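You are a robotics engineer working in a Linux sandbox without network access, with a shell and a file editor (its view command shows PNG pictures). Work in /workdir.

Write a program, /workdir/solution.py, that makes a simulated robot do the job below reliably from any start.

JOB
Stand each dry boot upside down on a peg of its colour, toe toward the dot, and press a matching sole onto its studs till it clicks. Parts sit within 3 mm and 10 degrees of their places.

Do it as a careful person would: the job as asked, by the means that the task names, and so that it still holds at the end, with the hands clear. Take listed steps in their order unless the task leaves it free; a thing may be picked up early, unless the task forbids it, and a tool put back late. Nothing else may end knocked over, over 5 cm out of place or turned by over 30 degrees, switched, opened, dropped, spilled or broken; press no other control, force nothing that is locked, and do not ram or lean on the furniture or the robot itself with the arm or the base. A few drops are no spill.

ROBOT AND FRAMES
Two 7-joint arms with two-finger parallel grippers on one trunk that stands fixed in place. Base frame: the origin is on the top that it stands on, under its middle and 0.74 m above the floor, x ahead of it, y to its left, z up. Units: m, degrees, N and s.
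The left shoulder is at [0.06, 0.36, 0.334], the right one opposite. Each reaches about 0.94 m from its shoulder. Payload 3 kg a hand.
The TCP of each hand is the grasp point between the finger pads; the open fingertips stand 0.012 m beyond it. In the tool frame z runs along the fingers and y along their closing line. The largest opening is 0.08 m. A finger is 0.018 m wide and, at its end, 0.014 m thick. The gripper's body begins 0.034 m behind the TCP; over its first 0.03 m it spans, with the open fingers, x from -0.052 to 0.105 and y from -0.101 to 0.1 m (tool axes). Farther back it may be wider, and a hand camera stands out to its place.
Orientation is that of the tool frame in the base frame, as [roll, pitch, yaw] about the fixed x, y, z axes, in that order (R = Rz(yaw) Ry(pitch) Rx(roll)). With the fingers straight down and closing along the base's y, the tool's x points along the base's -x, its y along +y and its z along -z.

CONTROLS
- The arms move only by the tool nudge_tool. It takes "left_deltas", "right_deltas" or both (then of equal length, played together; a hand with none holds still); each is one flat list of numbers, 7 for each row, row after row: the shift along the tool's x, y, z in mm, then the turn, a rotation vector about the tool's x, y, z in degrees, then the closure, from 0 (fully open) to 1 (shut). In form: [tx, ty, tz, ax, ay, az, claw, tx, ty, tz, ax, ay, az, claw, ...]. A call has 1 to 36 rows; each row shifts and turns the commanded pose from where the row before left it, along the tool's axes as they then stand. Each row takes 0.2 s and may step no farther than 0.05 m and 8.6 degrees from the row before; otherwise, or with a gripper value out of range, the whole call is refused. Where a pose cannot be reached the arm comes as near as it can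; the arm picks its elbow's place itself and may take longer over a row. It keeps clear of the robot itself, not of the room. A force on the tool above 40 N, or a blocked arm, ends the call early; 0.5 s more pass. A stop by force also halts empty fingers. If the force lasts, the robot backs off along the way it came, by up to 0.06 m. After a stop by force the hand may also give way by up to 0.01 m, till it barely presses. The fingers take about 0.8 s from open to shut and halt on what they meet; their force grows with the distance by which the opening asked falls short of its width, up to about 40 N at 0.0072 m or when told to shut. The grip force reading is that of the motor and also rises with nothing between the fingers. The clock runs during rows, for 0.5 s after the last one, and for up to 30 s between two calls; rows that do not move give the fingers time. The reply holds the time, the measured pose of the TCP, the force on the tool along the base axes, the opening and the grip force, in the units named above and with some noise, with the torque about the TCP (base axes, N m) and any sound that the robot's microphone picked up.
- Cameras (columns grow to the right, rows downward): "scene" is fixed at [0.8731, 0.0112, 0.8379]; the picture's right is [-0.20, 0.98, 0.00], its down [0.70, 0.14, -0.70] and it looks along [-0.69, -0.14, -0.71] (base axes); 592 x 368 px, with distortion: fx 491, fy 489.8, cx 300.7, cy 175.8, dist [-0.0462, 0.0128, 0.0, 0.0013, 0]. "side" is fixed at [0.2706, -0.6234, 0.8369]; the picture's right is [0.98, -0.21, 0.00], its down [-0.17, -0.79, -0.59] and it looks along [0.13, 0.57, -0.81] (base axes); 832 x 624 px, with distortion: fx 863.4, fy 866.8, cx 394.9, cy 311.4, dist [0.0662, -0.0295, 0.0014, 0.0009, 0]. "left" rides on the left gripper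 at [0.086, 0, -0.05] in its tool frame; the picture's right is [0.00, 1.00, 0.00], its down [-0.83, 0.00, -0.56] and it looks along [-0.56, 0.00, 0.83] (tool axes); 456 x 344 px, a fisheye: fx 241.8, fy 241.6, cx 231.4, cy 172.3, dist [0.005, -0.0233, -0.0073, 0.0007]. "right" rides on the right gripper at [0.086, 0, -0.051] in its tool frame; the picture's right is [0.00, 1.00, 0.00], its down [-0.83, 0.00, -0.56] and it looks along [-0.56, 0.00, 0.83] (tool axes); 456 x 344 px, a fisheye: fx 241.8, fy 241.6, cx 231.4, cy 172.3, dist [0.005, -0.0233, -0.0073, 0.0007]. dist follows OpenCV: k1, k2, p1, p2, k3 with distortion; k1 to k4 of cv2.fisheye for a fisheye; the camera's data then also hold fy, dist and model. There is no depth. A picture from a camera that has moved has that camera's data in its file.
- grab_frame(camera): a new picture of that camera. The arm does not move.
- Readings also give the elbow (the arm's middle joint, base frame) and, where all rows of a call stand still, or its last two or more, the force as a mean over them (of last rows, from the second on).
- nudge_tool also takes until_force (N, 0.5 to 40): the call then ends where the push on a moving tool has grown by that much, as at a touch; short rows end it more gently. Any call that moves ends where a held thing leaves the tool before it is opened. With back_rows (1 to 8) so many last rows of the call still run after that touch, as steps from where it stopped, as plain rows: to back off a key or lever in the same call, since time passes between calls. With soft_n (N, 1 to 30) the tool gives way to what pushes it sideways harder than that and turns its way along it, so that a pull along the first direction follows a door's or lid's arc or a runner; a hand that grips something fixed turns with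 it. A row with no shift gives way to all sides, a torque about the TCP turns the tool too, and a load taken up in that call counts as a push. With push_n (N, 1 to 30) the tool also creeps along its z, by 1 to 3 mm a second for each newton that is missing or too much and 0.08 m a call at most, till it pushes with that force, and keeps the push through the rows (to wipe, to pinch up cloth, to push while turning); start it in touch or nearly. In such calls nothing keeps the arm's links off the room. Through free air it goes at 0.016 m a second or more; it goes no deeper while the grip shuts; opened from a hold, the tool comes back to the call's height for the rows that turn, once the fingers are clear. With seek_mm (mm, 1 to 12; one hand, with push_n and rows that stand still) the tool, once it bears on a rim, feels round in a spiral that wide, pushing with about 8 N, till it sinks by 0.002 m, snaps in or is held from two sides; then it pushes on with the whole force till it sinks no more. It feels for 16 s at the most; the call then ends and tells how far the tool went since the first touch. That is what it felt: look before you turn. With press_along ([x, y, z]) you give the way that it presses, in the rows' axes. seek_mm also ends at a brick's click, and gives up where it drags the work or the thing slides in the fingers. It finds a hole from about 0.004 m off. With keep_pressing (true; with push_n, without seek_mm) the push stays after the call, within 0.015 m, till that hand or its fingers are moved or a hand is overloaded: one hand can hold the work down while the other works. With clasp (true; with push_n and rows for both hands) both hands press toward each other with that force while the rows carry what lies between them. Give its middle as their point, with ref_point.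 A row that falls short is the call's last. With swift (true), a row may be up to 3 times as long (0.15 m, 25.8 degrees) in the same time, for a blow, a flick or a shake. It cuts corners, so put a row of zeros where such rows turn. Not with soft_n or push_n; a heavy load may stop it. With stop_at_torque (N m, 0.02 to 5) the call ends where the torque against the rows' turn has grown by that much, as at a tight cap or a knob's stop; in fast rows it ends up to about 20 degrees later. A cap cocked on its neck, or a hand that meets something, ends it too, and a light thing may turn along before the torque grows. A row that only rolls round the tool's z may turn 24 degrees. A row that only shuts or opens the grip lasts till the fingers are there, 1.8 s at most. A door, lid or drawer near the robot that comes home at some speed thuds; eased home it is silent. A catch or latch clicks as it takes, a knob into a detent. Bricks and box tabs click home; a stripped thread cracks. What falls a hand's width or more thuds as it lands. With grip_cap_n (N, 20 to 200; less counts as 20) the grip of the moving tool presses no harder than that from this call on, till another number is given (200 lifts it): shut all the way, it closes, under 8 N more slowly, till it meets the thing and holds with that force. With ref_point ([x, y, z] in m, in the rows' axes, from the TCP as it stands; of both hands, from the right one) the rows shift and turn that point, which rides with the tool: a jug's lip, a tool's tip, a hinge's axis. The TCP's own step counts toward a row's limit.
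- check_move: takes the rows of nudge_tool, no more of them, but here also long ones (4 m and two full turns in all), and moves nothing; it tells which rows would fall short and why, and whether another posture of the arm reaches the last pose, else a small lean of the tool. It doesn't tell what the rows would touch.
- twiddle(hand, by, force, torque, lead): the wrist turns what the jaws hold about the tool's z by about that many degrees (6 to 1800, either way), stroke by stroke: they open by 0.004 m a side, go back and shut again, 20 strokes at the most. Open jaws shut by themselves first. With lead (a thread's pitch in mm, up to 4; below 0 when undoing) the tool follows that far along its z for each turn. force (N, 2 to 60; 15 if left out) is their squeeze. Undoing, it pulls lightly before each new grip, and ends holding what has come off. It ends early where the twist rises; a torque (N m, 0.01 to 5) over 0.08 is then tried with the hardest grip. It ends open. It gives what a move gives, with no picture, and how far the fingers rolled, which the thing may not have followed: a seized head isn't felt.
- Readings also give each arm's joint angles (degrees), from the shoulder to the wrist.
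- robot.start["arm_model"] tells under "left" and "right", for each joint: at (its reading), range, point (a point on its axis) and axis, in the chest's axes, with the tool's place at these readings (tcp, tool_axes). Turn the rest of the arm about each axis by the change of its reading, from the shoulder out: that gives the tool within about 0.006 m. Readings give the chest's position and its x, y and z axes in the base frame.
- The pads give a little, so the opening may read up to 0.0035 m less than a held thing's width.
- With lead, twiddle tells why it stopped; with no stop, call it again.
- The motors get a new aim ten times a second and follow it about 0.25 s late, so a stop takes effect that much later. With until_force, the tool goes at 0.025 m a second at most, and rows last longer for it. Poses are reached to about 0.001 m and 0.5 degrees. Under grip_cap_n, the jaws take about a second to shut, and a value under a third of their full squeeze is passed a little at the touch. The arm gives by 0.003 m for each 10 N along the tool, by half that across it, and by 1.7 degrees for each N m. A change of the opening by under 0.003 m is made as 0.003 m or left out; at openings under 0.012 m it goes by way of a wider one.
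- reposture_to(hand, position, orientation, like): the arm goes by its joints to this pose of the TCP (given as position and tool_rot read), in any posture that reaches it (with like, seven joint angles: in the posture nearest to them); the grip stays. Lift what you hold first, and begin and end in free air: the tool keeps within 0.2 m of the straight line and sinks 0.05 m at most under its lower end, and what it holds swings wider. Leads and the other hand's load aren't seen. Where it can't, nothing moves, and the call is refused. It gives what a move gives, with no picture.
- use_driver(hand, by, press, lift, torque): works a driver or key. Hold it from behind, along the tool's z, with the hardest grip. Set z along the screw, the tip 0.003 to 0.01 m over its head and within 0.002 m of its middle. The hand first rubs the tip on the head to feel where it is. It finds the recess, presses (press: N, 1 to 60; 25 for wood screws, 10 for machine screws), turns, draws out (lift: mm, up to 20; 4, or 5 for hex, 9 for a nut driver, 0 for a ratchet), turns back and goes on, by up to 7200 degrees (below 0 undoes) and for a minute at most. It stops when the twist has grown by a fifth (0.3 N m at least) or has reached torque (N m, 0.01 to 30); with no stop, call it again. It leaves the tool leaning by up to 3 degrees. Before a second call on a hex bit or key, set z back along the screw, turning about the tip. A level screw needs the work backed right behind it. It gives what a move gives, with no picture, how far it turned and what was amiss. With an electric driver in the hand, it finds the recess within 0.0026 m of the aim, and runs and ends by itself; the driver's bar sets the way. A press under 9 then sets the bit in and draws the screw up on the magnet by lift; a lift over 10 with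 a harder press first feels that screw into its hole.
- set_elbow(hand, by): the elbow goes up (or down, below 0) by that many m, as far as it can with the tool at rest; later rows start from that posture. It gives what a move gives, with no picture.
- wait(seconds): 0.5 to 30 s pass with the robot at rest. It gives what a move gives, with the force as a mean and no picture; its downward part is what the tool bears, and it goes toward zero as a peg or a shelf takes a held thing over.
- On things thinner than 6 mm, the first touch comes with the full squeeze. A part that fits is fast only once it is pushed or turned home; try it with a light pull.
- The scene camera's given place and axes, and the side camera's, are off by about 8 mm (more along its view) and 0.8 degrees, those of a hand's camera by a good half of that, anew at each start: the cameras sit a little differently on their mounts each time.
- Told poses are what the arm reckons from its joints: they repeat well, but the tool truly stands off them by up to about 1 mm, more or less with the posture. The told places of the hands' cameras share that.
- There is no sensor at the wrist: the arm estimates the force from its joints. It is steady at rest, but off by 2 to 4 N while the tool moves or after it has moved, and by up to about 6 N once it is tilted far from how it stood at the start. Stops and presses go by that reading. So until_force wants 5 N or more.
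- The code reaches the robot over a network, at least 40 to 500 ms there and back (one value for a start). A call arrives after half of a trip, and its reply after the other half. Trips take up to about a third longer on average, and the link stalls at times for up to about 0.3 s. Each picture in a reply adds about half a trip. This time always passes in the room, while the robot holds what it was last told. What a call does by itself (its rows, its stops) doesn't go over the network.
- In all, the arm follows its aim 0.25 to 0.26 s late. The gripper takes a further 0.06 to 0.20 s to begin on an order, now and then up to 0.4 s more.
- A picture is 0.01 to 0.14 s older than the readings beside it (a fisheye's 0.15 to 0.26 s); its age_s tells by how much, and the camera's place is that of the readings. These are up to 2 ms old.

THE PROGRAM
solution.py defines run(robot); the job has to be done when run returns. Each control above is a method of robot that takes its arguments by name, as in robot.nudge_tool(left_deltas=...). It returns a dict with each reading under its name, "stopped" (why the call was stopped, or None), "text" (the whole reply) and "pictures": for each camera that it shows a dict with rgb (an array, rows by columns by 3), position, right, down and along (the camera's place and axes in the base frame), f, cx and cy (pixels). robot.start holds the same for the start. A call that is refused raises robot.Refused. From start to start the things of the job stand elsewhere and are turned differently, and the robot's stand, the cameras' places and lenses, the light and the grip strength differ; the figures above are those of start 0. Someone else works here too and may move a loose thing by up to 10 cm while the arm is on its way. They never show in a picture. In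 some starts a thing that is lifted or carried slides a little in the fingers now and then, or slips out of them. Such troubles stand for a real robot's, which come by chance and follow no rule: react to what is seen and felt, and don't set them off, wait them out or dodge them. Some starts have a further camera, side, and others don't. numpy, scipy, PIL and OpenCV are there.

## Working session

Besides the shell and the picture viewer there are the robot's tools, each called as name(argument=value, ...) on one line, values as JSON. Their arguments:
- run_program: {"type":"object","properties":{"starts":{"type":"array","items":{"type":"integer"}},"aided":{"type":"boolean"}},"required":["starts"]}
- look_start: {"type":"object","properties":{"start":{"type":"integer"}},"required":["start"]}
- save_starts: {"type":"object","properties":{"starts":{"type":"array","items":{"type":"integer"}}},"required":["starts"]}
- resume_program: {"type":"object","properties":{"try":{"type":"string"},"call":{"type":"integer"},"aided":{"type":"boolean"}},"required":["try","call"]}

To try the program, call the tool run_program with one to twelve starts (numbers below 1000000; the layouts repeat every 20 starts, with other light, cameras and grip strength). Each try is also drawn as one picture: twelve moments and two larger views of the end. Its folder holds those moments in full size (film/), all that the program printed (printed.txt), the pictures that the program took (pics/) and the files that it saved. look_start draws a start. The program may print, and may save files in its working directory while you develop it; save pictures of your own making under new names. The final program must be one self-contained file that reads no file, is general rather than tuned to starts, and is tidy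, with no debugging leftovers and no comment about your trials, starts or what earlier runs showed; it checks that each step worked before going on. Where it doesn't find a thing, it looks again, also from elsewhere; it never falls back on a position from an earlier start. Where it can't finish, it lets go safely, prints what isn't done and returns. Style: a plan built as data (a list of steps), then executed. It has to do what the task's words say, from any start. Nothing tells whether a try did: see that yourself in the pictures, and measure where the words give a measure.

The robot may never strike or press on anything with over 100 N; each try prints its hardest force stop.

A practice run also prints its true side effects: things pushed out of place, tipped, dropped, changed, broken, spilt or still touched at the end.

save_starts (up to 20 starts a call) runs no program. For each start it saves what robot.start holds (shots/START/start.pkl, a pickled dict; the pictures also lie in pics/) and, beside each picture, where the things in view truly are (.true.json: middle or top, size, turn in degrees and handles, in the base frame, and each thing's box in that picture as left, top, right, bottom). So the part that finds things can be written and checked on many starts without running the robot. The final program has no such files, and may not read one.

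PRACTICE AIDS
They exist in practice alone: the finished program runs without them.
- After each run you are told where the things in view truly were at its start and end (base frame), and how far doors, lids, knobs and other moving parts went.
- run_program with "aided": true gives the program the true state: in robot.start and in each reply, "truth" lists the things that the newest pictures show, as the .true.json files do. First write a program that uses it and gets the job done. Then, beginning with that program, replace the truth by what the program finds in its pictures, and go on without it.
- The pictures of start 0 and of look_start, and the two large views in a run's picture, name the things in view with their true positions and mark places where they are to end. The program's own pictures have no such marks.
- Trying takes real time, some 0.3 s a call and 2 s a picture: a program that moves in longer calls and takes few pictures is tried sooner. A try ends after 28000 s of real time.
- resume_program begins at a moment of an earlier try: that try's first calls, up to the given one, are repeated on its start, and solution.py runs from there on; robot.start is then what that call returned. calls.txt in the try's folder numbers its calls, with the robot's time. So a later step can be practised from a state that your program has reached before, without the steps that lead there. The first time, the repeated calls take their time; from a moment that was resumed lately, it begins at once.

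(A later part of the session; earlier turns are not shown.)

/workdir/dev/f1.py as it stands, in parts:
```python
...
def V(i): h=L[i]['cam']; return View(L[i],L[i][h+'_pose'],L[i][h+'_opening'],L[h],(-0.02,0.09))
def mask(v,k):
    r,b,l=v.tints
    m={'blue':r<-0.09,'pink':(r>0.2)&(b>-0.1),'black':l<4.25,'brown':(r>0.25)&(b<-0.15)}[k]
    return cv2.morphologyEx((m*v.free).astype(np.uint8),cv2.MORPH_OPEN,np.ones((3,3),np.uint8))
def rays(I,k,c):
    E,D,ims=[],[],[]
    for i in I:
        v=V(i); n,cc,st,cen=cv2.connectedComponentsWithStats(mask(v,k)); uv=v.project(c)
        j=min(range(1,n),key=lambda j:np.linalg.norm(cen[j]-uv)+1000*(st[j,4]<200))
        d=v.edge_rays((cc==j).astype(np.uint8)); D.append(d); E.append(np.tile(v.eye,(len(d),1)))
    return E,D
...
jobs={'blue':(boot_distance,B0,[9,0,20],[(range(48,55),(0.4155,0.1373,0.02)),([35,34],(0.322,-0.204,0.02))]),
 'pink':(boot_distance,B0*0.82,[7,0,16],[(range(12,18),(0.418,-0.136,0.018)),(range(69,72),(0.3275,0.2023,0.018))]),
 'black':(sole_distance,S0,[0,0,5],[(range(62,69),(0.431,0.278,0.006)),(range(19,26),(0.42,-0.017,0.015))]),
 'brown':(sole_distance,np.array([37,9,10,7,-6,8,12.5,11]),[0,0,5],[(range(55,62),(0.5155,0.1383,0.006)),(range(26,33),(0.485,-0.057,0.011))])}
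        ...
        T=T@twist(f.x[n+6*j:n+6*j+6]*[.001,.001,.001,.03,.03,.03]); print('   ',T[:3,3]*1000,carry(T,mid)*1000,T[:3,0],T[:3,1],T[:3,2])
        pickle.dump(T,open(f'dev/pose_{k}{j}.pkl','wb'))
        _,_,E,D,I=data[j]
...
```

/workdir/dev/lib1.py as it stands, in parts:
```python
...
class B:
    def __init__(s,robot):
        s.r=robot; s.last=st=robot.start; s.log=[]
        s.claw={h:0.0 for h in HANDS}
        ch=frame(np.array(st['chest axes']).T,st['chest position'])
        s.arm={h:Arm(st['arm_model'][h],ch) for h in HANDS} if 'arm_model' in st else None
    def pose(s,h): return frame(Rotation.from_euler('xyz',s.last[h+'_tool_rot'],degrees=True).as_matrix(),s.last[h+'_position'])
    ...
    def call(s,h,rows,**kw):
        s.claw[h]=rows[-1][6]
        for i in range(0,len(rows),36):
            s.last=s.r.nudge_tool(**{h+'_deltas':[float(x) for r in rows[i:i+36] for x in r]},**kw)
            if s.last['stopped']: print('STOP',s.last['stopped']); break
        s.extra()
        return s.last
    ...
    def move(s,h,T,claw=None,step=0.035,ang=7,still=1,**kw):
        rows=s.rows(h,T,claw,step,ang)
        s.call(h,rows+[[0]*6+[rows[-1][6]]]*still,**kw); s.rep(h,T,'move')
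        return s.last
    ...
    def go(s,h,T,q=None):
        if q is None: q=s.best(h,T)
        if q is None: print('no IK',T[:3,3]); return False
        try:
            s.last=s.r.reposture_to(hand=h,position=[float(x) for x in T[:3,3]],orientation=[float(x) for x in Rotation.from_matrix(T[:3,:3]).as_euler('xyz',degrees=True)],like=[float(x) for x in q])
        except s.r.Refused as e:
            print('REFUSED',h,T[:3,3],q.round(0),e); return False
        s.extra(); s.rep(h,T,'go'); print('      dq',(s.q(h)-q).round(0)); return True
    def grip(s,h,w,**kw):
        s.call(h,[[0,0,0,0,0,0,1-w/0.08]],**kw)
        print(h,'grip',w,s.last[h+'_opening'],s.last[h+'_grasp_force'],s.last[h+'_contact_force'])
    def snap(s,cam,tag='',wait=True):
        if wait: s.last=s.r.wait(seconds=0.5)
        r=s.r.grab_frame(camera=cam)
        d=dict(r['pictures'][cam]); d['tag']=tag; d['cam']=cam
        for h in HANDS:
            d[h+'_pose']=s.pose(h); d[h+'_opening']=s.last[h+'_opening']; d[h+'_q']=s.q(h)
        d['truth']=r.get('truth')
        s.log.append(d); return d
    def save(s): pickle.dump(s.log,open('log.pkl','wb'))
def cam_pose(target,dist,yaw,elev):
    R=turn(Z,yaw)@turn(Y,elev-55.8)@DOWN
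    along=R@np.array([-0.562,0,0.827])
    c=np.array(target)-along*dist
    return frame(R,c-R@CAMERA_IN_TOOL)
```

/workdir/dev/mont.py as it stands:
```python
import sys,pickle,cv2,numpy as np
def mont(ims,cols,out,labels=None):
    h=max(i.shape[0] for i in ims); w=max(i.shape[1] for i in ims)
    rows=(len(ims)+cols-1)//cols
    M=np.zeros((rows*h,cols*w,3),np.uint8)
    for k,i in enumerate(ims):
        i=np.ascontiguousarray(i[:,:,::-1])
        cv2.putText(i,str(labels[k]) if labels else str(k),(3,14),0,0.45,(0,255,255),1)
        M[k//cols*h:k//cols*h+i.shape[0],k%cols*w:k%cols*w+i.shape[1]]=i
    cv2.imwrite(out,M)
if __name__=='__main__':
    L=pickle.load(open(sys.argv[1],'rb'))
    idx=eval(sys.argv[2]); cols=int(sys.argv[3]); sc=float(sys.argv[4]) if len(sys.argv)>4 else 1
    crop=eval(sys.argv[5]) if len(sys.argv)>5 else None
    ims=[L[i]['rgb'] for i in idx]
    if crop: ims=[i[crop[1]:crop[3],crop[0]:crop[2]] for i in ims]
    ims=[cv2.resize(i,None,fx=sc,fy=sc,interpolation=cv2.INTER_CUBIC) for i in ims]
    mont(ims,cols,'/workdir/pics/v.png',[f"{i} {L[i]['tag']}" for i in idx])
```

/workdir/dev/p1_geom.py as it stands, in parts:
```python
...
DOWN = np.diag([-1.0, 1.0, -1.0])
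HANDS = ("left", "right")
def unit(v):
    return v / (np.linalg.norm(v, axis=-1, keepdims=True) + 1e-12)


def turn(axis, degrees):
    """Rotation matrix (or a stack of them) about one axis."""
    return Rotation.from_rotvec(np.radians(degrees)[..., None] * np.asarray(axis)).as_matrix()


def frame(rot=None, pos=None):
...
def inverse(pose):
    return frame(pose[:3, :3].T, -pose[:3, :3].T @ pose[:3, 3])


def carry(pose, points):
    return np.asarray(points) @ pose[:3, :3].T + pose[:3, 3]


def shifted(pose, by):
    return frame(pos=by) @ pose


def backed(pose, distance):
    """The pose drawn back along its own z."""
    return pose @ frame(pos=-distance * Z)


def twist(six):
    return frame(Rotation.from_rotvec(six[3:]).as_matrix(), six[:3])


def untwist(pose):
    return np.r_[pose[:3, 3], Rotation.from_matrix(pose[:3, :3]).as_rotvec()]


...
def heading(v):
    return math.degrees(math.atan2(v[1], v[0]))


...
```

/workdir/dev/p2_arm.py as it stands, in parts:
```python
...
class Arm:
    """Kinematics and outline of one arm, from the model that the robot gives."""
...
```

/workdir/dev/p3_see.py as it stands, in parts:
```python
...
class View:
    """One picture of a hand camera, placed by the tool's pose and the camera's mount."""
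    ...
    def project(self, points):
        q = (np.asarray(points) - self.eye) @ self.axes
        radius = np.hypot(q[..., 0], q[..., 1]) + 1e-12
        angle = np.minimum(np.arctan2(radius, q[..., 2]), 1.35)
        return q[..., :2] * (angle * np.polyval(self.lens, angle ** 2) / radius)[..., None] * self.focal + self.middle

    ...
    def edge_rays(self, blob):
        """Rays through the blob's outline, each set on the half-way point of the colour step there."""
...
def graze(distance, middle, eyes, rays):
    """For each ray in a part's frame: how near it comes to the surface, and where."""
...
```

View /workdir/pics/v.png

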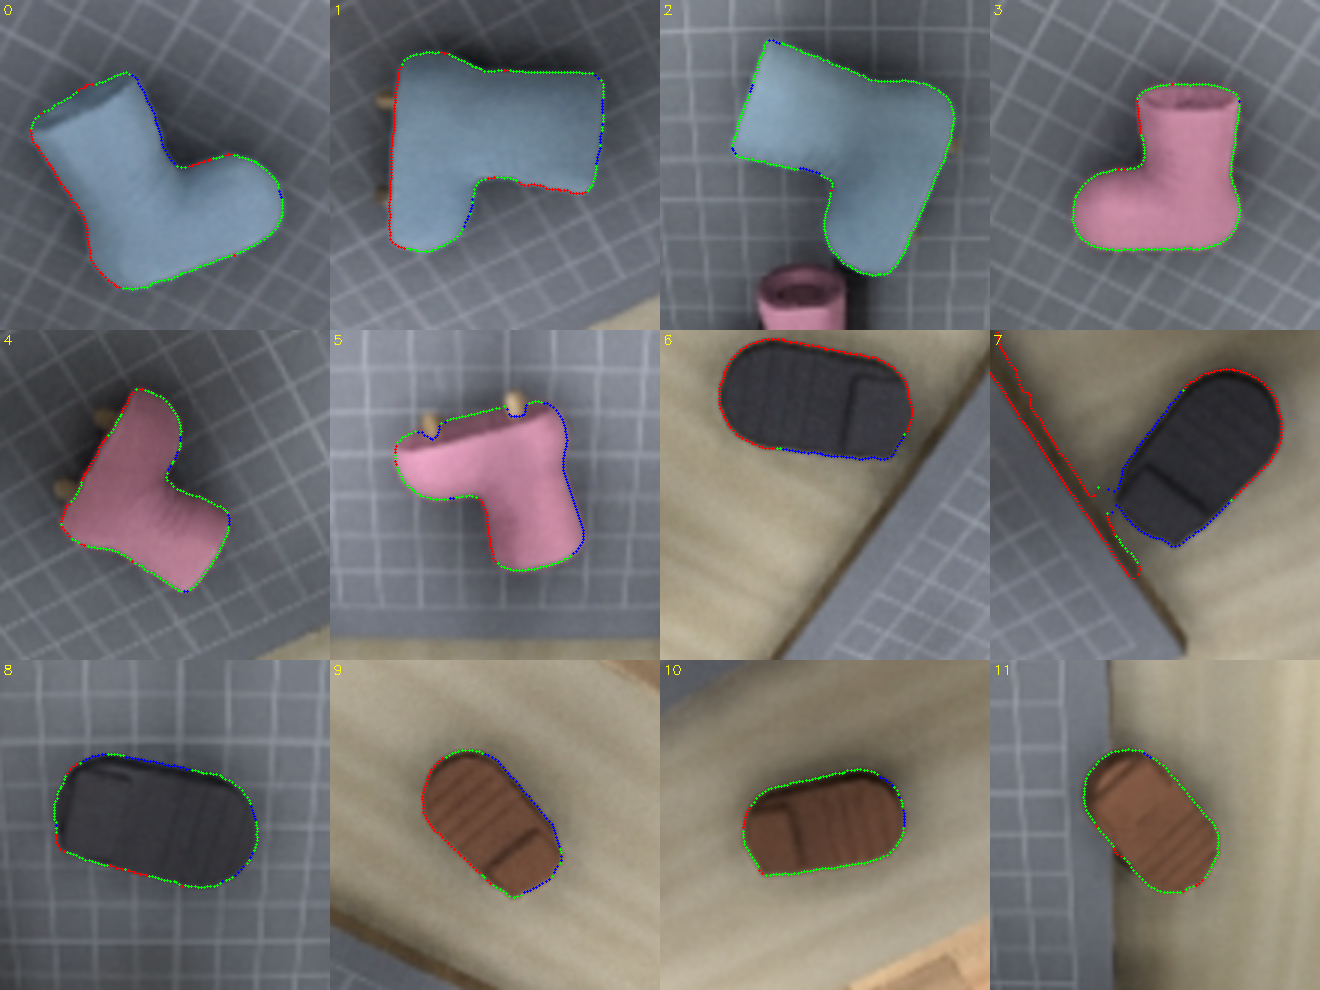

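```bash
cd /workdir; cat > dev/f2.py <<'EOF'
src=open('dev/f1.py').read().split("ims=[]\nfor k,")[0].replace("'black':l<4.25","'black':(l<4.25)&(b>-0.15)"); exec(src)
jobs['black']=(sole_distance,np.array([44,11.4,12,7.3,-6.5,9.5,15.5,10.5]),[0,0,5],[(range(62,69),(0.431,0.278,0.006)),(range(19,26),(0.42,-0.017,0.015))])
jobs['brown']=(sole_distance,np.array([36.7,9.5,10,7.3,-5,7.8,12.7,10.5]))+jobs['brown'][2:]
sh=np.array([0.2,17.8,14,11.5,11.2,11.2,11.6,11.1,5.9,5.4,11.05,12.4,10,11.25,39.4,4]); jobs['blue']=(boot_distance,sh)+jobs['blue'][2:]
sh=sh*0.83; sh[14]=30.6; jobs['pink']=(boot_distance,sh)+jobs['pink'][2:]
ims=[]; SC=np.array([.001,.001,.001,.03,.03,.03]); shapes={}
for k,(fn,sh,mid,objs) in jobs.items():
    mid=np.array(mid)/1000; data=[]; P=[]
    def r(T,sh,e,d): return graze(lambda p:fn(p,sh),mid,carry(inverse(T),e),d@T[:3,:3])[0]*1000
    for j,(I,c) in enumerate(objs):
        E,D=rays(I,k,np.array(c))
        T=pickle.load(open(f'dev/pose_{k}{j}.pkl','rb'))
        if k=='black': T=frame(turn(Z,[-249,-14][j]),np.array(c)-[0,0,0.006])
        keep=[np.abs(r(T,sh,e,d))<3 for e,d in zip(E,D)]; E=[e[m] for e,m in zip(E,keep)]; D=[d[m] for d,m in zip(D,keep)]
        data.append((E,D,list(I))); P.append(T)
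    n=len(sh); x=sh.copy(); off=[np.zeros((len(d[0]),3)) for d in data]
    for it in range(4):
        def res(y): return np.concatenate([r(T@twist(y[n+6*j:n+6*j+6]*SC),y[:n],np.vstack([e+o for e,o in zip(data[j][0],off[j])]),np.vstack(data[j][1])) for j,T in enumerate(P)]+[(y[:n]-sh)*0.25])
        def jac(y,res=res):
            f0=res(y); return np.array([(res(y+0.02*e)-f0)/0.02 for e in np.eye(len(y))]).T
        f=least_squares(res,np.r_[x,np.zeros(6*len(P))],jac,loss='soft_l1' if it==0 else 'cauchy',f_scale=.25,max_nfev=8); x=f.x[:n]
        P=[T@twist(f.x[n+6*j:n+6*j+6]*SC) for j,T in enumerate(P)]
        for j,T in enumerate(P):
            for a,(e,d) in enumerate(zip(*data[j][:2])):
                B=np.linalg.svd(d.mean(0)[None])[2][1:]
                g=lambda y:np.r_[r(T,x,e+y@B/1000,d),y*1.0]
                off[j][a]=least_squares(g,np.zeros(2),lambda y:jac(y,g),loss='soft_l1',f_scale=.25,max_nfev=6).x@B/1000
    print(k,[round(float(a),1) for a in x],'med abs',np.median(np.abs(f.fun)),'>0.5',np.mean(np.abs(f.fun)>0.5)); shapes[k]=x
    for j,T in enumerate(P):
        print('   ',T[:3,3]*1000,T[:3,0],T[:3,1],T[:3,2],'off',np.linalg.norm(off[j],axis=1)*1000)
        E,D,I=data[j]
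        if fn is boot_distance:
            pts={0:[],1:[]}
            for a,i in enumerate(I):
                v=V(i); rr,bb,ll=v.tints; nn,cc,st,cen=cv2.connectedComponentsWithStats(((bb<-0.2)&(v.free>0)).astype(np.uint8))
                for s_,t in enumerate((-0.002,0.018) if k=='blue' else (-0.001,0.016)):
                    uv=v.project(carry(T,[t,0,-0.002])); q=np.linalg.norm(cen-uv,axis=1).argmin()
                    if np.linalg.norm(cen[q]-uv)<7 and st[q,4]>35: pts[s_].append((carry(inverse(T),v.eye+off[j][a]),v.rays(cen[q])@T[:3,:3],st[q,4]))
            for s_ in pts: print('      stud',s_,[((e-d*e[1]/d[1])*1000).round(1)[[0,2]].tolist()+[int(ar)] for e,d,ar in pts[s_]])
        for a in ((0,2) if j==0 else (1,)):
            v=V(I[a]); uv=v.project(carry(T,mid)); im=cv2.resize(cv2.getRectSubPix(v.rgb,(110,110),tuple(uv)),(330,330),interpolation=cv2.INTER_CUBIC).clip(0,255).astype(np.uint8)
            for p,q in zip(v.project(E[a]+D[a]*0.1),r(T,x,E[a]+off[j][a],D[a])):
                cv2.circle(im,tuple(np.round((p-uv)*3+164.5).astype(int)),1,(0,255,0) if abs(q)<0.25 else (255,0,0) if q>0 else (0,0,255),-1)
            ims.append(im)
pickle.dump(shapes,open('dev/shapes.pkl','wb'))
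mont(ims,4,'pics/v.png')
EOF
time python3 dev/f2.py
```

```text
blue [-0.6, 17.6, 13.2, 11.6, 11.7, 11.6, 11.3, 11.2, 6.5, 5.4, 10.9, 12.4, 11.3, 11.2, 39.7, 3.1] med abs 0.10011188045340524 >0.5 0.04875621890547264
    [399.5  127.03  20.33] [ 0.82 -0.58 -0.01] [-0.01 -0.   -1.  ] [ 0.58  0.82 -0.01] off [0.55 0.54 0.41 0.39 0.1  0.75 0.61]
      stud 0 [[-2.3, 3.0, 106953], [-3.5, -2.8, 42]]
      stud 1 [[18.2, -2.7, 42]]
    [ 303.35 -205.17   19.67] [0.34 0.94 0.04] [-0.05 -0.02  1.  ] [ 0.94 -0.34  0.04] off [0.2  0.12]
      stud 0 []
      stud 1 []
pink [-0.0, 14.8, 11.3, 9.7, 9.6, 9.3, 9.5, 9.5, 4.9, 4.4, 9.0, 10.3, 9.0, 9.6, 30.5, 3.8] med abs 0.07938833962777214 >0.5 0.02546583850931677
    [ 409.75 -148.5    17.56] [-0.5   0.86  0.03] [-0.03 -0.06  1.  ] [0.86 0.5  0.06] off [0.14 0.1  0.29 0.22 0.14 0.04]
      stud 0 [[-2.2, -6.5, 95633], [-2.6, -2.8, 37], [-3.0, -2.8, 40]]
      stud 1 [[15.3, -2.6, 36], [15.2, -2.5, 52], [15.0, -2.7, 38]]
    [325.1  188.19  19.17] [0.97 0.25 0.01] [ 0.    0.01 -1.  ] [-0.25  0.97  0.01] off [0.79 0.72 0.25]
      stud 0 [[-2.7, -2.3, 43]]
      stud 1 [[15.0, -2.1, 38]]
black [44.1, 11.5, 12.2, 7.3, -5.1, 9.6, 16.1, 9.3] med abs 0.09088198332564223 >0.5 0.056291390728476824
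    [430.61 277.34   0.04] [-0.35  0.94 -0.01] [-0.94 -0.35  0.03] [0.02 0.01 1.  ] off [0.54 0.43 0.46 0.41 0.46 0.26 0.89]
    [420.12 -17.27   9.62] [ 0.97 -0.24 -0.  ] [ 0.24  0.97 -0.  ] [0. 0. 1.] off [0.36 0.31 0.39 0.39 0.42 0.11 0.24]
brown [36.6, 9.5, 10.0, 7.3, -4.5, 7.9, 13.1, 9.2] med abs 0.0716181331946153 >0.5 0.010483401281304601
    [515.3  137.79   0.6 ] [ 0.32  0.95 -0.02] [-0.95  0.32  0.  ] [0.01 0.01 1.  ] off [0.54 0.13 0.35 0.22 0.17 0.26 0.79]
    [482.96 -57.04   5.87] [ 0.55 -0.79 -0.27] [ 0.75  0.61 -0.27] [ 0.38 -0.05  0.93] off [0.26 0.18 0.2  0.15 0.14 0.2  0.05]
real	0m26.164s
user	0m36.023s
sys	0m0.366s
```

```bash
cd /workdir; cat > dev/p4_fit.py <<'EOF'
class Kind:
    """A sort of part: its colour, its shape and the measures that the hands need."""

    def __init__(self, colour, distance, shape, middle, width):
        self.colour, self.width, self.middle = colour, width, np.array(middle)
        self.distance = functools.partial(distance, shape=shape)
        self.is_boot = distance is boot_distance
        self.name = colour + (" boot" if self.is_boot else " sole")


BLUE = Kind("blue", boot_distance, (-0.6, 17.6, 13.2, 11.6, 11.5, 11.5, 11.3, 11.2, 6.5, 5.4,
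                                    10.9, 12.4, 11.0, 11.2, 39.7, 3.1), (0.0076, 0, 0.018), 0.022)
PINK = Kind("pink", boot_distance, (0.0, 14.8, 11.3, 9.7, 9.5, 9.3, 9.5, 9.5, 4.9, 4.4,
                                    9.0, 10.3, 9.0, 9.5, 30.5, 3.8), (0.0064, 0, 0.014), 0.018)
BLACK = Kind("black", sole_distance, (44.1, 11.5, 12.2, 7.3, -5.1, 9.6, 16.1, 9.3), (0, 0, 0.004), 0.024)
BROWN = Kind("brown", sole_distance, (36.6, 9.5, 10.0, 7.3, -4.5, 7.9, 13.1, 9.2), (0, 0, 0.004), 0.020)


def colour_mask(view, colour):
    red, blue, light = view.tints
    mask = {"blue": red < -0.09, "pink": (red > 0.2) & (blue > -0.1), "black": (light < 4.25) & (blue > -0.15),
            "brown": (red > 0.25) & (blue < -0.15)}[colour]
    return cv2.morphologyEx(mask.astype(np.uint8), cv2.MORPH_OPEN, np.ones((3, 3), np.uint8))


def misses(kind, pose, eyes, rays):
    return graze(kind.distance, kind.middle, carry(inverse(pose), eyes), rays @ pose[:3, :3])


def outline(kind, pose, views, gate=0.005):
    eyes, rays = [], []
    for view in views:
        found = view.edge_rays(colour_mask(view, kind.colour) * view.free)
        found = found[np.linalg.norm(np.cross(found, carry(pose, kind.middle) - view.eye), axis=1) < 0.04]
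        eye = np.tile(view.eye, (len(found), 1))
        if len(found):
            keep = np.abs(misses(kind, pose, eye, found)[0]) < gate
            eyes.append(eye[keep])
            rays.append(found[keep])
    return np.vstack(eyes), np.vstack(rays)


def fit(kind, prior, spread, eyes, rays, scales=(3, 2, 1.5, 1, 0.7, 0.5, 0.35, 0.35, 0.35)):
    """The pose whose outline lies on the rays; spread is the prior's (mm and degrees, in the part's axes)."""
    stiffness = np.diag(1 / np.r_[np.array(spread[:3]) / 1000, np.radians(spread[3:])] ** 2)
    pose = prior
    for scale in np.array(scales) / 1000:
        miss, points = misses(kind, pose, eyes, rays)
        normals = unit(kind.distance(points[:, None] + 2e-4 * np.eye(3)) - kind.distance(points[:, None] - 2e-4 * np.eye(3)))
        slope = -np.c_[normals, np.cross(points, normals)]
        weight = 1 / (1 + (miss / scale) ** 2) ** 2 / 0.0007 ** 2
        pull = slope.T @ (weight * miss) + stiffness @ untwist(inverse(prior) @ pose)
        pose = pose @ twist(-np.linalg.solve(slope.T @ (weight[:, None] * slope) + stiffness, pull))
    return pose, misses(kind, pose, eyes, rays)[0]


EOF
python3 - <<'EOF'
import pickle,numpy as np
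L=pickle.load(open('/workdir/dev/cal5.pkl','rb'))
open('/workdir/dev/m5.py','w').write("MOUNT={'left':np.array(%r),'right':np.array(%r)}\n"%(L['left'].tolist(),L['right'].tolist()))
EOF
cat > dev/lib2.py <<'EOF'
def look(b,h,tag=''):
    d=b.snap(h,tag); return View(d,d[h+'_pose'],d[h+'_opening'],MOUNT[h],(-0.02,0.09))
def meas(kind,prior,spread,views,tag=''):
    e,d=outline(kind,prior,views); T,m=fit(kind,prior,spread,e,d)
    x=untwist(inverse(prior)@T)
    print('MEAS',tag,kind.name,len(m),'in',np.mean(np.abs(m)<0.0005).round(2),'delta',(x[:3]*1000).round(1),np.degrees(x[3:]).round(1),'pos',(T[:3,3]*1000).round(1),'x',T[:3,0].round(3),'z',T[:3,2].round(3))
    return T
def shaft_grip(kind,side,a=15):
    c,s=math.cos(math.radians(a)),math.sin(math.radians(a))
    z=-side*Y*c-Z*s; x=Z*c-side*Y*s
    h=0.012*c+0.009*s+0.002-kind.width/2
    return frame(np.c_[x,np.cross(z,x),z],[0,side*h,0.031 if kind is BLUE else 0.027])
def foot_grip(kind): return frame(turn(Z,180),[kind.middle[0],0,-0.001])
def boot_job(b,kind,T,A,Bh,peg):
    side=np.sign(T[2,1]); GA=shaft_grip(kind,side); GB=foot_grip(kind)
    b.go(A,shifted(T@GA,0.13*Z)); v=[look(b,A,'boot')]
    b.move(A,shifted(T@GA,0.05*Z),claw=1-0.045/0.08); v.append(look(b,A,'boot'))
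    T=meas(kind,T,(10,1,10,3,20,3),v,'lying')
    b.move(A,backed(T@GA,0.03)); b.move(A,T@GA,step=0.008); look(b,A,'at')
    b.grip(A,0,grip_cap_n=25); inA=inverse(b.pose(A))@T
    b.move(A,shifted(b.pose(A),0.12*Z)); v=look(b,A,'inA')
    inA=inverse(v.tool)@meas(kind,v.tool@inA,(2,2,2,5,5,5),[v],'inA')
    eA,eB=-GA[:3,2],-GB[:3,2]; up=unit(eA+eB); sd=unit(eA-eB)*(1 if A=='left' else -1)
    H=frame(np.array([np.cross(sd,up),sd,up]),[0.44,0,0.17])
    b.go(A,H@inverse(inA)); b.grip(Bh,0.042); b.go(Bh,backed(H@GB,0.09))
    v=[look(b,Bh,'fromB')]; b.move(Bh,backed(H@GB,0.04)); v.append(look(b,Bh,'fromB')); look(b,A,'A sees B')
    H=meas(kind,b.pose(A)@inA,(3,3,3,3,3,3),v,'fromB')
    rows=b.rows(Bh,H@GB,step=0.008); print(b.r.check_move(**{Bh+'_deltas':[float(x) for r in rows for x in r]})['text'])
    b.move(Bh,H@GB,step=0.008); look(b,Bh,'B at'); b.snap('side','handover')
    b.grip(Bh,0,grip_cap_n=25); print(b.last[A+'_contact_force']); inB=inverse(b.pose(Bh))@H
    b.grip(A,0.045); b.move(A,backed(b.pose(A),0.05)); look(b,A,'A back'); v=look(b,Bh,'inB')
    inB=inverse(v.tool)@meas(kind,v.tool@inB,(2,0.5,2,2,5,2),[v],'inB')
    b.move(A,backed(b.pose(A),0.05)); b.go(A,frame(DOWN,[0.45,0.36*(1 if A=='left' else -1),0.3]))
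    hgt=0.0397 if kind is BLUE else 0.0305
    P=frame(np.diag([1.,-1,-1]),[peg[0],peg[1],0.07+hgt])
    b.go(Bh,shifted(P,0.06*Z)@inverse(inB)); b.move(Bh,shifted(P,0.005*Z)@inverse(inB)); v=look(b,Bh,'over peg')
    meas(kind,v.tool@inB,(2,0.5,2,2,5,2),[v],'over')
    for k in range(9):
        r=b.move(Bh,shifted(P,-0.004*(k+1)*Z)@inverse(inB),step=0.004,until_force=6)
        if r['stopped']: break
    v=look(b,Bh,'on peg'); S=v.tool@inB; print('boot at',S[:3,3])
    b.grip(Bh,kind.width+0.008); b.move(Bh,shifted(b.pose(Bh),0.04*Z)); v=[look(b,Bh,'mounted')]
    T0=b.pose(Bh); b.move(Bh,T0@frame(turn(Z,50),[0,0,0]),claw=0); v.append(look(b,Bh,'mounted')); b.move(Bh,T0@frame(turn(Z,-50))); v.append(look(b,Bh,'mounted'))
    S=meas(kind,S,(2,2,5,5,5,5),v,'mounted'); b.move(Bh,shifted(T0,0.06*Z))
    return S
EOF
cat > dev/e3.py <<'EOF'
def run(robot):
    b=B(robot)
    try: main(b,robot)
    finally: b.save()
def main(b,robot):
    b.go('right',frame(DOWN,[0.45,-0.36,0.3]))
    T=frame(Rotation.from_matrix(np.c_[[0.82,-0.58,0],[0,0,-1],[0.58,0.82,0]]).as_matrix(),[0.3995,0.127,0.0203])
    S=boot_job(b,BLUE,T,'left','right',(0.315,-0.022))
    b.go('right',frame(DOWN,[0.45,-0.36,0.3]))
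    T=frame(Rotation.from_matrix(np.c_[[0.97,0.25,0],[0,0,-1],[-0.25,0.97,0]]).as_matrix(),[0.325,0.188,0.0185])
    for t in robot.grab_frame(camera='side')['truth']: print(t)
EOF
cat dev/p1_geom.py dev/p2_arm.py dev/p3_see.py dev/p4_fit.py dev/m5.py dev/lib1.py dev/lib2.py dev/e3.py > solution.py
```

```text
(no output)
```

run_program(starts=[5], aided=true)

```text
start 5: the program ran to its end; ended at 96 s after 65 calls; force stops 0; side effects: none; picture: runs/006_start5/film.png
truly, at the start (base frame, m): dry blue boot middle [0.322, -0.204, 0.02], turned 17.0 degrees; dry blue boot middle [0.416, 0.138, 0.02], turned -120.0 degrees; dry pink boot middle [0.418, -0.136, 0.018], turned 66.0 degrees; dry pink boot middle [0.328, 0.203, 0.018], turned 107.0 degrees; large black sole middle [0.431, 0.278, 0.006], turned -159.0 degrees; large black sole middle [0.42, -0.017, 0.015], turned 76.0 degrees; small brown sole middle [0.516, 0.139, 0.006], turned 162.0 degrees; small brown sole middle [0.485, -0.057, 0.011], turned 40.0 degrees; small work board middle [0.375, 0.0, 0.005], turned 90.0 degrees; peg block middle [0.327, 0.0, 0.04], turned 90.0 degrees
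truly, at the end (base frame, m): dry blue boot middle [0.322, -0.204, 0.02], turned 17.0 degrees; dry blue boot middle [0.323, -0.023, 0.072], turned 90.0 degrees; dry pink boot middle [0.418, -0.136, 0.018], turned 66.0 degrees; dry pink boot middle [0.328, 0.203, 0.018], turned -78.0 degrees; large black sole middle [0.431, 0.278, 0.006], turned -159.0 degrees; large black sole middle [0.42, -0.017, 0.015], turned 76.0 degrees; small brown sole middle [0.516, 0.139, 0.006], turned 162.0 degrees; small brown sole middle [0.485, -0.057, 0.011], turned 39.0 degrees; clay doughnut middle [0.21, -0.58, 0.009], turned -90.0 degrees
ged by as much as was asked; the commanded pose now lies on the row's line, as far along as the tool got
move right [ 0.3236 -0.0224  0.0855] err [ 0.4 -0.2  3.7] [-0. -0.  0.] F [-0.7, 0.4, 0.0] q [ 54.  10.  -2. 151.   2.  20.  50.] t 72.2
boot at [ 0.3154 -0.0222  0.0895]
right grip 0.03 0.03 0.0 [-0.8, -0.2, -0.2]
move right [ 0.324  -0.0226  0.1292] err [-0.3 -0.3  0.6] [0. 0. 0.] F [0.0, 0.1, -1.1] q [ 54.   3.  -2. 151.   1.  26.  51.] t 77.4
move right [ 0.3237 -0.0228  0.1296] err [-0.1  0.6 -0.4] [0.  0.1 0.2] F [0.3, -0.7, -2.1] q [ 55.   3.  -3. 151.   1.  26. 100.] t 81.9
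move right [ 0.3237 -0.0228  0.1296] err [ 0.1  0.2 -0.6] [-0.3 -0.1  0. ] F [1.1, -0.2, -1.5] q [ 49.   3.   3. 151.   0.  26.   2.] t 87.8
MEAS mounted blue boot 703 in 0.79 delta [ 0.1  0.5 -0.8] [ 0.3 -1.1  0.2] pos [315.5 -22.7  90.3] x [ 1.    -0.004 -0.019] z [-0.019  0.004 -1.   ]
move right [ 0.3237 -0.0228  0.1896] err [-0.1 -0.5  0.8] [ 0.  -0.1 -0.1] F [0.4, 0.0, -1.5] q [ 47.  -7.   4. 150.   1.  37.  51.] t 92.4
go right [ 0.45 -0.36  0.3 ] err [-0.4 -0.2  0.3] [0.2 0.1 0.2] F [0.0, 0.3, -0.7] q [  0. -26.  -0. 150.   0.  56.  -0.] t 94.9
      dq [ 0.  0. -0. -0.  0.  0. -0.]
{'name': 'dry blue boot', 'centre': [0.322, -0.204, 0.02], 'size': [0.022, 0.043, 0.044], 'yaw': 17.0, 'tilt': 93, 'foot_top_z': [0.007, 0.033]}
{'name': 'dry blue boot', 'centre': [0.323, -0.023, 0.072], 'size': [0.022, 0.043, 0.044], 'yaw': 90.0, 'tilt': 1, 'foot_top_z': [0.049, 0.095]}
{'name': 'dry pink boot', 'centre': [0.418, -0.136, 0.018], 'size': [0.018, 0.036, 0.036], 'yaw': 66.0, 'tilt': 93, 'foot_top_z': [0.008, 0.029]}
{'name': 'dry pink boot', 'centre': [0.328, 0.203, 0.018], 'size': [0.018, 0.036, 0.036], 'yaw': -78.0, 'tilt': 91, 'foot_top_z': [0.009, 0.028]}
{'name': 'large black sole', 'centre': [0.431, 0.278, 0.006], 'size': [0.024, 0.044, 0.011], 'yaw': -159.0, 'tilt': 0, 'foot_top_z': [0.0, 0.011]}
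{'name': 'large black sole', 'centre': [0.42, -0.017, 0.015], 'size': [0.024, 0.044, 0.011], 'yaw': 76.0, 'tilt': 0, 'foot_top_z': [0.009, 0.02]}
{'name': 'small brown sole', 'centre': [0.516, 0.139, 0.006], 'size': [0.02, 0.037, 0.011], 'yaw': 162.0, 'tilt': 0, 'foot_top_z': [0.0, 0.011]}
{'name': 'small brown sole', 'centre': [0.485, -0.057, 0.011], 'size': [0.02, 0.037, 0.011], 'yaw': 39.0, 'tilt': 23, 'foot_top_z': [-0.002, 0.024]}
{'name': 'clay doughnut', 'centre': [0.21, -0.58, 0.009], 'size': [0.04, 0.039, 0.018], 'yaw': -90.0, 'tilt': 0, 'foot_top_z': [0.0, 0.018]}
```

```bash
cd /workdir; grep -v "dq \[" runs/006_start5/printed.txt | head -44 | cut -c1-230; python3 dev/mont.py runs/006_start5/log.pkl "[1,2,3,4,5,6,7,9,10,11,12,13]" 3
```

```text
go right [ 0.45 -0.36  0.3 ] err [-0.7 -0.6 -0.6] [-0.1  0.1  0.1] F [1.0, 0.9, -0.7] q [  0. -26.  -0. 150.  -0.  56.   0.] t 2.3
go left [0.4174 0.1523 0.1552] err [-0.3 -0.1  0.1] [-0.1  0.2 -0.1] F [2.5, 0.3, -1.3] q [  26.   -2.    2.  151.   26.   36. -120.] t 6.6
move left [0.4174 0.1523 0.0752] err [ 0.2  0.1 -0.3] [ 0.1 -0.1 -0.1] F [1.4, 0.6, -1.4] q [  22.   12.    7.  150.   34.   24. -129.] t 10.1
MEAS lying blue boot 405 in 0.93 delta [-0.6 -0.3 -0.7] [-0.3  0.2  0.8] pos [398.6 126.8  20.6] x [ 0.815 -0.58  -0.014] z [ 0.58   0.815 -0.005]
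move left [0.4215 0.1582 0.0543] err [0.5 1.1 0.4] [ 0.  -0.1  0. ] F [0.9, -0.3, -1.4] q [  20.   16.    8.  148.   35.   23. -131.] t 13.2
move left [0.4166 0.152  0.0254] err [-0.2 -0.9  0. ] [ 0.1 -0.2  0. ] F [1.4, 0.1, -1.9] q [  20.   21.   10.  147.   39.   18. -134.] t 15.0
left grip 0 0.0231 23.8 [1.5, 0.1, -1.6]
move left [0.4164 0.1512 0.1454] err [-0.1  0.8  0.1] [-0.   0.1  0.1] F [0.9, 2.2, -2.1] q [  21.   -0.    6.  151.   27.   36. -120.] t 20.8
MEAS inA blue boot 127 in 0.77 delta [-0.4  0.7 -0.1] [0.5 0.6 0.2] pos [398.  127.5 139.8] x [ 0.81  -0.587 -0.019] z [0.587 0.81  0.001]
go left [0.4404 0.0274 0.1557] err [-0.  -0.2  0.1] [ 0.1  0.1 -0. ] F [2.2, 1.8, -0.7] q [  31.    9.    2.  142.   98.   42. -143.] t 25.3
right grip 0.042 0.0419 0.1 [1.7, 0.7, -0.6]
go right [ 0.4476 -0.0722  0.2254] err [ 0.   0.1 -0.2] [-0.   0.  -0.1] F [0.6, 0.1, -1.3] q [ 45.  -4. -19. 147.  83.  44. -41.] t 29.8
move right [ 0.4476 -0.0325  0.195 ] err [0.3 0.  0. ] [-0.  0.  0.] F [-0.7, -0.5, -0.9] q [ 48.   4. -16. 143.  91.  43. -46.] t 33.1
MEAS fromB blue boot 329 in 0.75 delta [ 3.7 -1.2  3.3] [-0.6 -0.2 -1. ] pos [443.5   3.2 168.9] x [1.    0.011 0.01 ] z [-0.003  0.789 -0.614]
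every row is in reach
move right [0.4511 0.0025 0.1696] err [-0.4 -0.4 -0.2] [ 0.1 -0.  -0.1] F [-1.3, 0.8, -1.6] q [ 49.  10. -14. 138.  97.  42. -49.] t 39.4
right grip 0 0.0211 23.6 [-1.3, 0.6, -1.6]
[2.8, 2.1, -1.0]
left grip 0.045 0.0452 0.0 [2.9, 2.0, -0.7]
move left [0.44   0.0674 0.1857] err [ 0.2  0.1 -0.2] [ 0.1 -0.1  0.2] F [2.9, 1.9, -0.5] q [  28.    2.   -0.  147.   90.   45. -139.] t 47.8
MEAS inB blue boot 198 in 0.71 delta [-1.4 -0.  -1.3] [-0.1  0.5  0.4] pos [442.1   2.2 169.7] x [ 1.    -0.001  0.01 ] z [ 0.007  0.789 -0.615]
move left [0.44   0.1073 0.2155] err [-0.4  0.1  0.6] [-0.   0.   0.1] F [2.0, 0.9, 0.5] q [  25.   -6.   -3.  150.   82.   48. -134.] t 53.0
go left [0.45 0.36 0.3 ] err [ 0.1 -0.2  0.1] [ 0.1 -0.2  0.2] F [3.5, 0.3, -2.4] q [ -1. -26.   1. 150.   0.  56.   0.] t 57.2
go right [ 0.3236 -0.0224  0.1695] err [ 0.2 -0.1 -0. ] [ 0.1 -0.2  0. ] F [-0.1, -0.8, -0.2] q [ 55.  -4.  -3. 151.   0.  33.  51.] t 60.6
move right [ 0.3236 -0.0224  0.1145] err [-0.5  0.  -0.3] [-0.1  0.2  0.1] F [0.6, -0.5, -0.7] q [ 54.   6.  -2. 151.   2.  24.  50.] t 62.0
MEAS over blue boot 209 in 0.75 delta [ 0.1  0.1 -0.6] [ 0.  -1.3  0.1] pos [314.7 -22.2 115.2] x [ 1.    -0.    -0.025] z [-0.025 -0.002 -1.   ]
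move right [ 0.3236 -0.0224  0.1055] err [0.3 0.3 0.7] [-0.1  0.2  0. ] F [2.0, -0.7, -0.9] q [ 54.   7.  -2. 151.   2.  23.  50.] t 65.6
move right [ 0.3236 -0.0224  0.1015] err [-0.   0.3 -0.5] [ 0.1 -0.3  0.1] F [0.4, -1.2, -1.0] q [ 54.   8.  -2. 151.   2.  21.  50.] t 67.1
move right [ 0.3236 -0.0224  0.0975] err [-0.  -0.2  0.4] [ 0.4  0.3 -0.5] F [2.1, 0.6, 0.0] q [ 54.   8.  -2. 151.   3.  21.  49.] t 68.3
move right [ 0.3236 -0.0224  0.0935] err [-0.3  0.  -1. ] [-0. -0.  0.] F [0.1, 0.1, -1.0] q [ 54.   9.  -2. 151.   2.  20.  50.] t 69.7
move right [ 0.3236 -0.0224  0.0895] err [ 0.1 -0.5  1. ] [ 0.1 -0.   0. ] F [-1.0, 1.9, 0.0] q [ 54.  10.  -2. 151.   2.  20.  50.] t 71.0
STOP stopped in row 2 (right hand): the force on the tool changed by as much as was asked; the commanded pose now lies on the row's line, as far along as the tool got
   | stopped in row 2 (right hand): the force on the tool changed by as much as was asked; the commanded pose now lies on the row's line, as far along as the tool got
move right [ 0.3236 -0.0224  0.0855] err [ 0.4 -0.2  3.7] [-0. -0.  0.] F [-0.7, 0.4, 0.0] q [ 54.  10.  -2. 151.   2.  20.  50.] t 72.2
boot at [ 0.3154 -0.0222  0.0895]
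right grip 0.03 0.03 0.0 [-0.8, -0.2, -0.2]
move right [ 0.324  -0.0226  0.1292] err [-0.3 -0.3  0.6] [0. 0. 0.] F [0.0, 0.1, -1.1] q [ 54.   3.  -2. 151.   1.  26.  51.] t 77.4
move right [ 0.3237 -0.0228  0.1296] err [-0.1  0.6 -0.4] [0.  0.1 0.2] F [0.3, -0.7, -2.1] q [ 55.   3.  -3. 151.   1.  26. 100.] t 81.9
move right [ 0.3237 -0.0228  0.1296] err [ 0.1  0.2 -0.6] [-0.3 -0.1  0. ] F [1.1, -0.2, -1.5] q [ 49.   3.   3. 151.   0.  26.   2.] t 87.8
MEAS mounted blue boot 703 in 0.79 delta [ 0.1  0.5 -0.8] [ 0.3 -1.1  0.2] pos [315.5 -22.7  90.3] x [ 1.    -0.004 -0.019] z [-0.019  0.004 -1.   ]
move right [ 0.3237 -0.0228  0.1896] err [-0.1 -0.5  0.8] [ 0.  -0.1 -0.1] F [0.4, 0.0, -1.5] q [ 47.  -7.   4. 150.   1.  37.  51.] t 92.4
go right [ 0.45 -0.36  0.3 ] err [-0.4 -0.2  0.3] [0.2 0.1 0.2] F [0.0, 0.3, -0.7] q [  0. -26.  -0. 150.   0.  56.  -0.] t 94.9
{'name': 'dry blue boot', 'centre': [0.322, -0.204, 0.02], 'size': [0.022, 0.043, 0.044], 'yaw': 17.0, 'tilt': 93, 'foot_top_z': [0.007, 0.033]}
{'name': 'dry blue boot', 'centre': [0.323, -0.023, 0.072], 'size': [0.022, 0.043, 0.044], 'yaw': 90.0, 'tilt': 1, 'foot_top_z': [0.049, 0.095]}
```

View /workdir/pics/v.png

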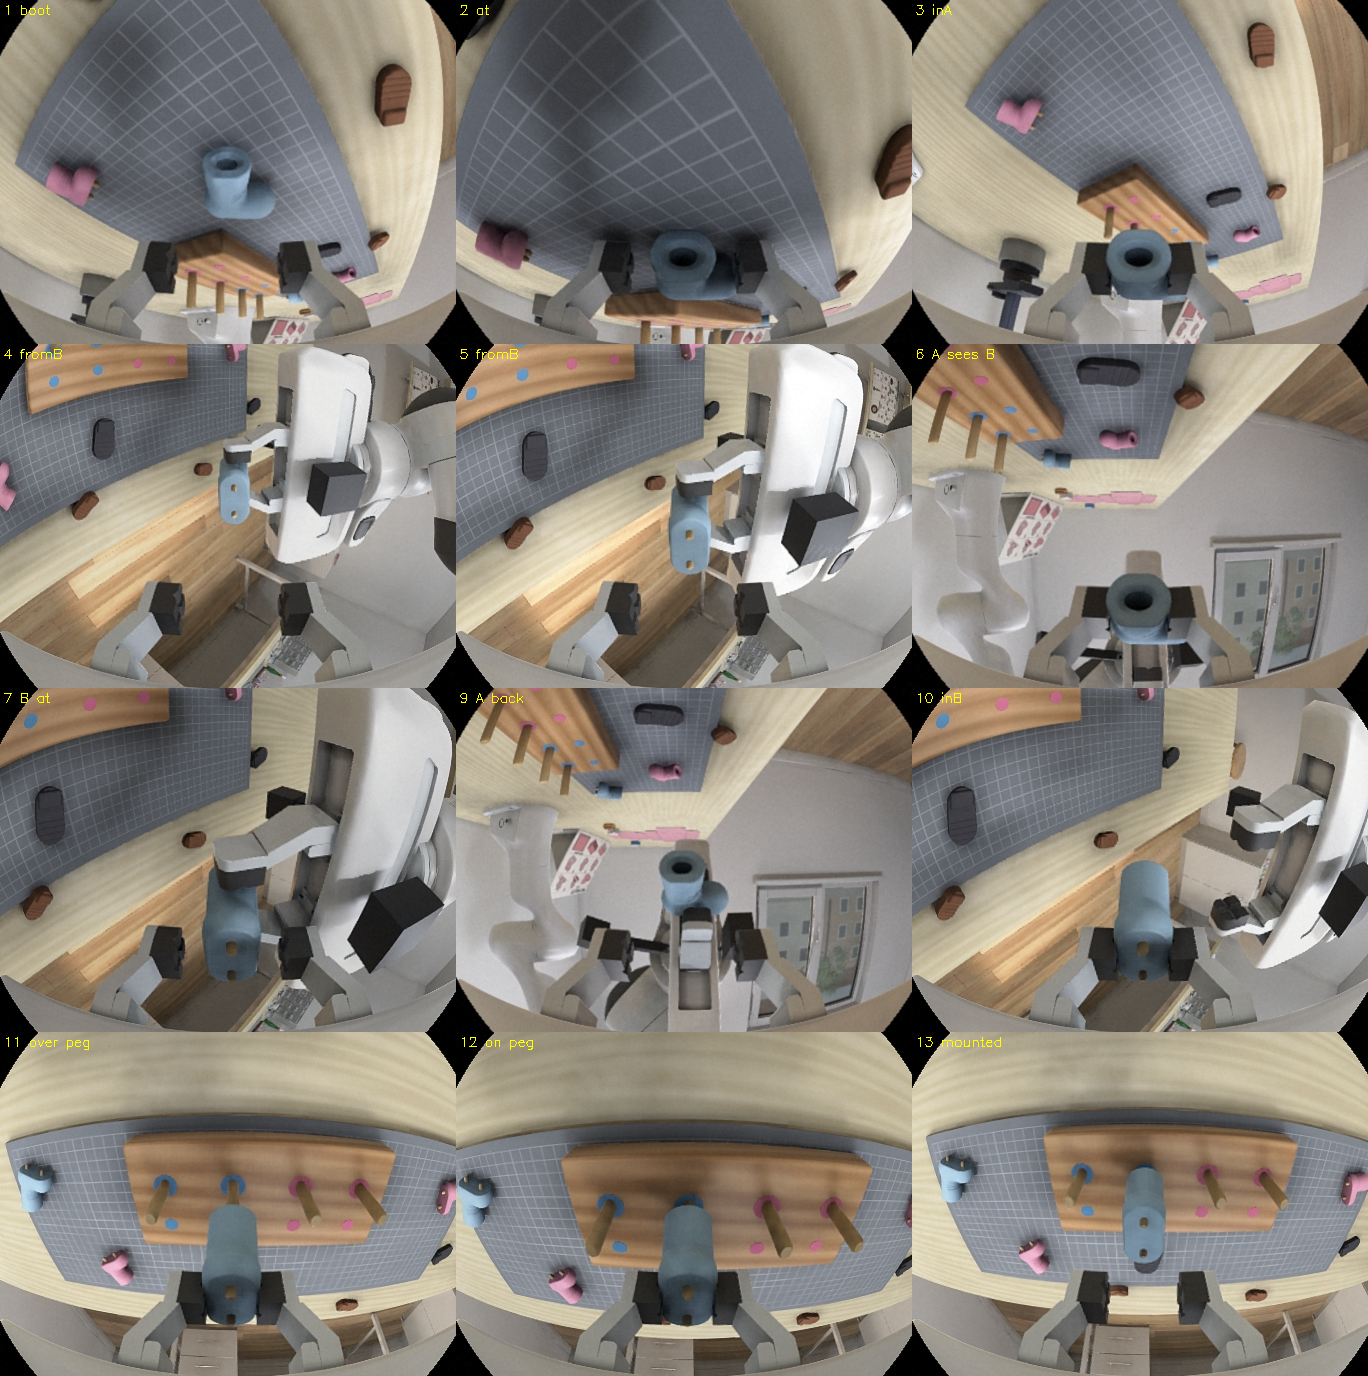

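```bash
cd /workdir; python3 - <<'EOF'
import pickle
s=pickle.load(open('/workdir/shots/5/start.pkl','rb'))
open('/workdir/dev/m5.py','a').write("ARMS=%r\n"%(s['arm_model'],))
t=open('/workdir/dev/lib1.py').read()
t=t.replace("s.arm={h:Arm(st['arm_model'][h],ch) for h in HANDS} if 'arm_model' in st else None","s.arm={h:Arm(st.get('arm_model',ARMS)[h],ch) for h in HANDS}")
t=t.replace("; print('      dq',(s.q(h)-q).round(0))","")
open('/workdir/dev/lib1.py','w').write(t)
EOF
tail -3 runs/006_start5/calls.txt
cat > dev/e4.py <<'EOF'
def run(robot):
    b=B(robot)
    try: main(b,robot)
    finally: b.save()
def main(b,robot):
    h='right'; kind=BLACK
    T=frame(turn(Z,-14),[0.42,-0.017,0.009]); G=frame(DOWN,[0,0,0.0135])
    b.go(h,shifted(T@G,0.10*Z)); b.move(h,shifted(T@G,0.07*Z+0.06*T[:3,0])); v=[look(b,h,'sole')]
    b.move(h,shifted(T@G,0.03*Z),claw=0.5); v.append(look(b,h,'sole'))
    T=meas(kind,T,(10,10,0.7,2,2,20),v,'lying'); T[:3,:3]=turn(Z,heading(T[:3,0]))
    b.move(h,T@G,step=0.008); look(b,h,'at')
    b.grip(h,0,grip_cap_n=200); inH=inverse(b.pose(h))@T; print('inH',inH[:3,3]*1000)
    b.move(h,shifted(b.pose(h),0.12*Z)); v=look(b,h,'held')
    meas(kind,v.tool@inH,(1,0.3,1,2,3,3),[v],'held')
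    b.go(h,frame(turn(X,70)@DOWN,[0.44,-0.02,0.22]))
    P=(b.pose(h)@inH)[:3,3]
    b.go('left',cam_pose(P,0.13,-90,-20)@frame(turn(Z,0))); look(b,'left','under')
    b.go('left',frame(DOWN,[0.45,0.36,0.3]))
    S=frame(np.eye(3),[0.3155+0.0076,-0.0227,0.0903])
    b.go(h,shifted(S,0.06*Z)@inverse(inH)); b.move(h,shifted(S,0.008*Z)@inverse(inH)); v=look(b,h,'over')
    meas(kind,v.tool@inH,(1,0.3,1,2,3,3),[v],'over')
    b.last=robot.wait(seconds=0.5)
    for k in range(14):
        r=b.call(h,[[0,0,1,0,0,0,1],[0]*6+[1],[0]*6+[1]]); print(k,(b.pose(h)@inH)[:3,3]*1000,r[h+'_contact_force'],r[h+'_moment'])
        if r[h+'_contact_force'][2]>28: break
    look(b,h,'pressed')
    b.grip(h,0.032); b.move(h,shifted(b.pose(h),0.04*Z)); v=look(b,h,'after'); 
    for t in robot.grab_frame(camera='side')['truth']: print(t['name'],t['centre'],t['yaw'],t['tilt'],t['foot_top_z'])
EOF
cat dev/p1_geom.py dev/p2_arm.py dev/p3_see.py dev/p4_fit.py dev/m5.py dev/lib1.py dev/lib2.py dev/e4.py > solution.py
```

```text
63 92.4 s nudge_tool
64 94.9 s reposture_to
65 95.2 s grab_frame
```

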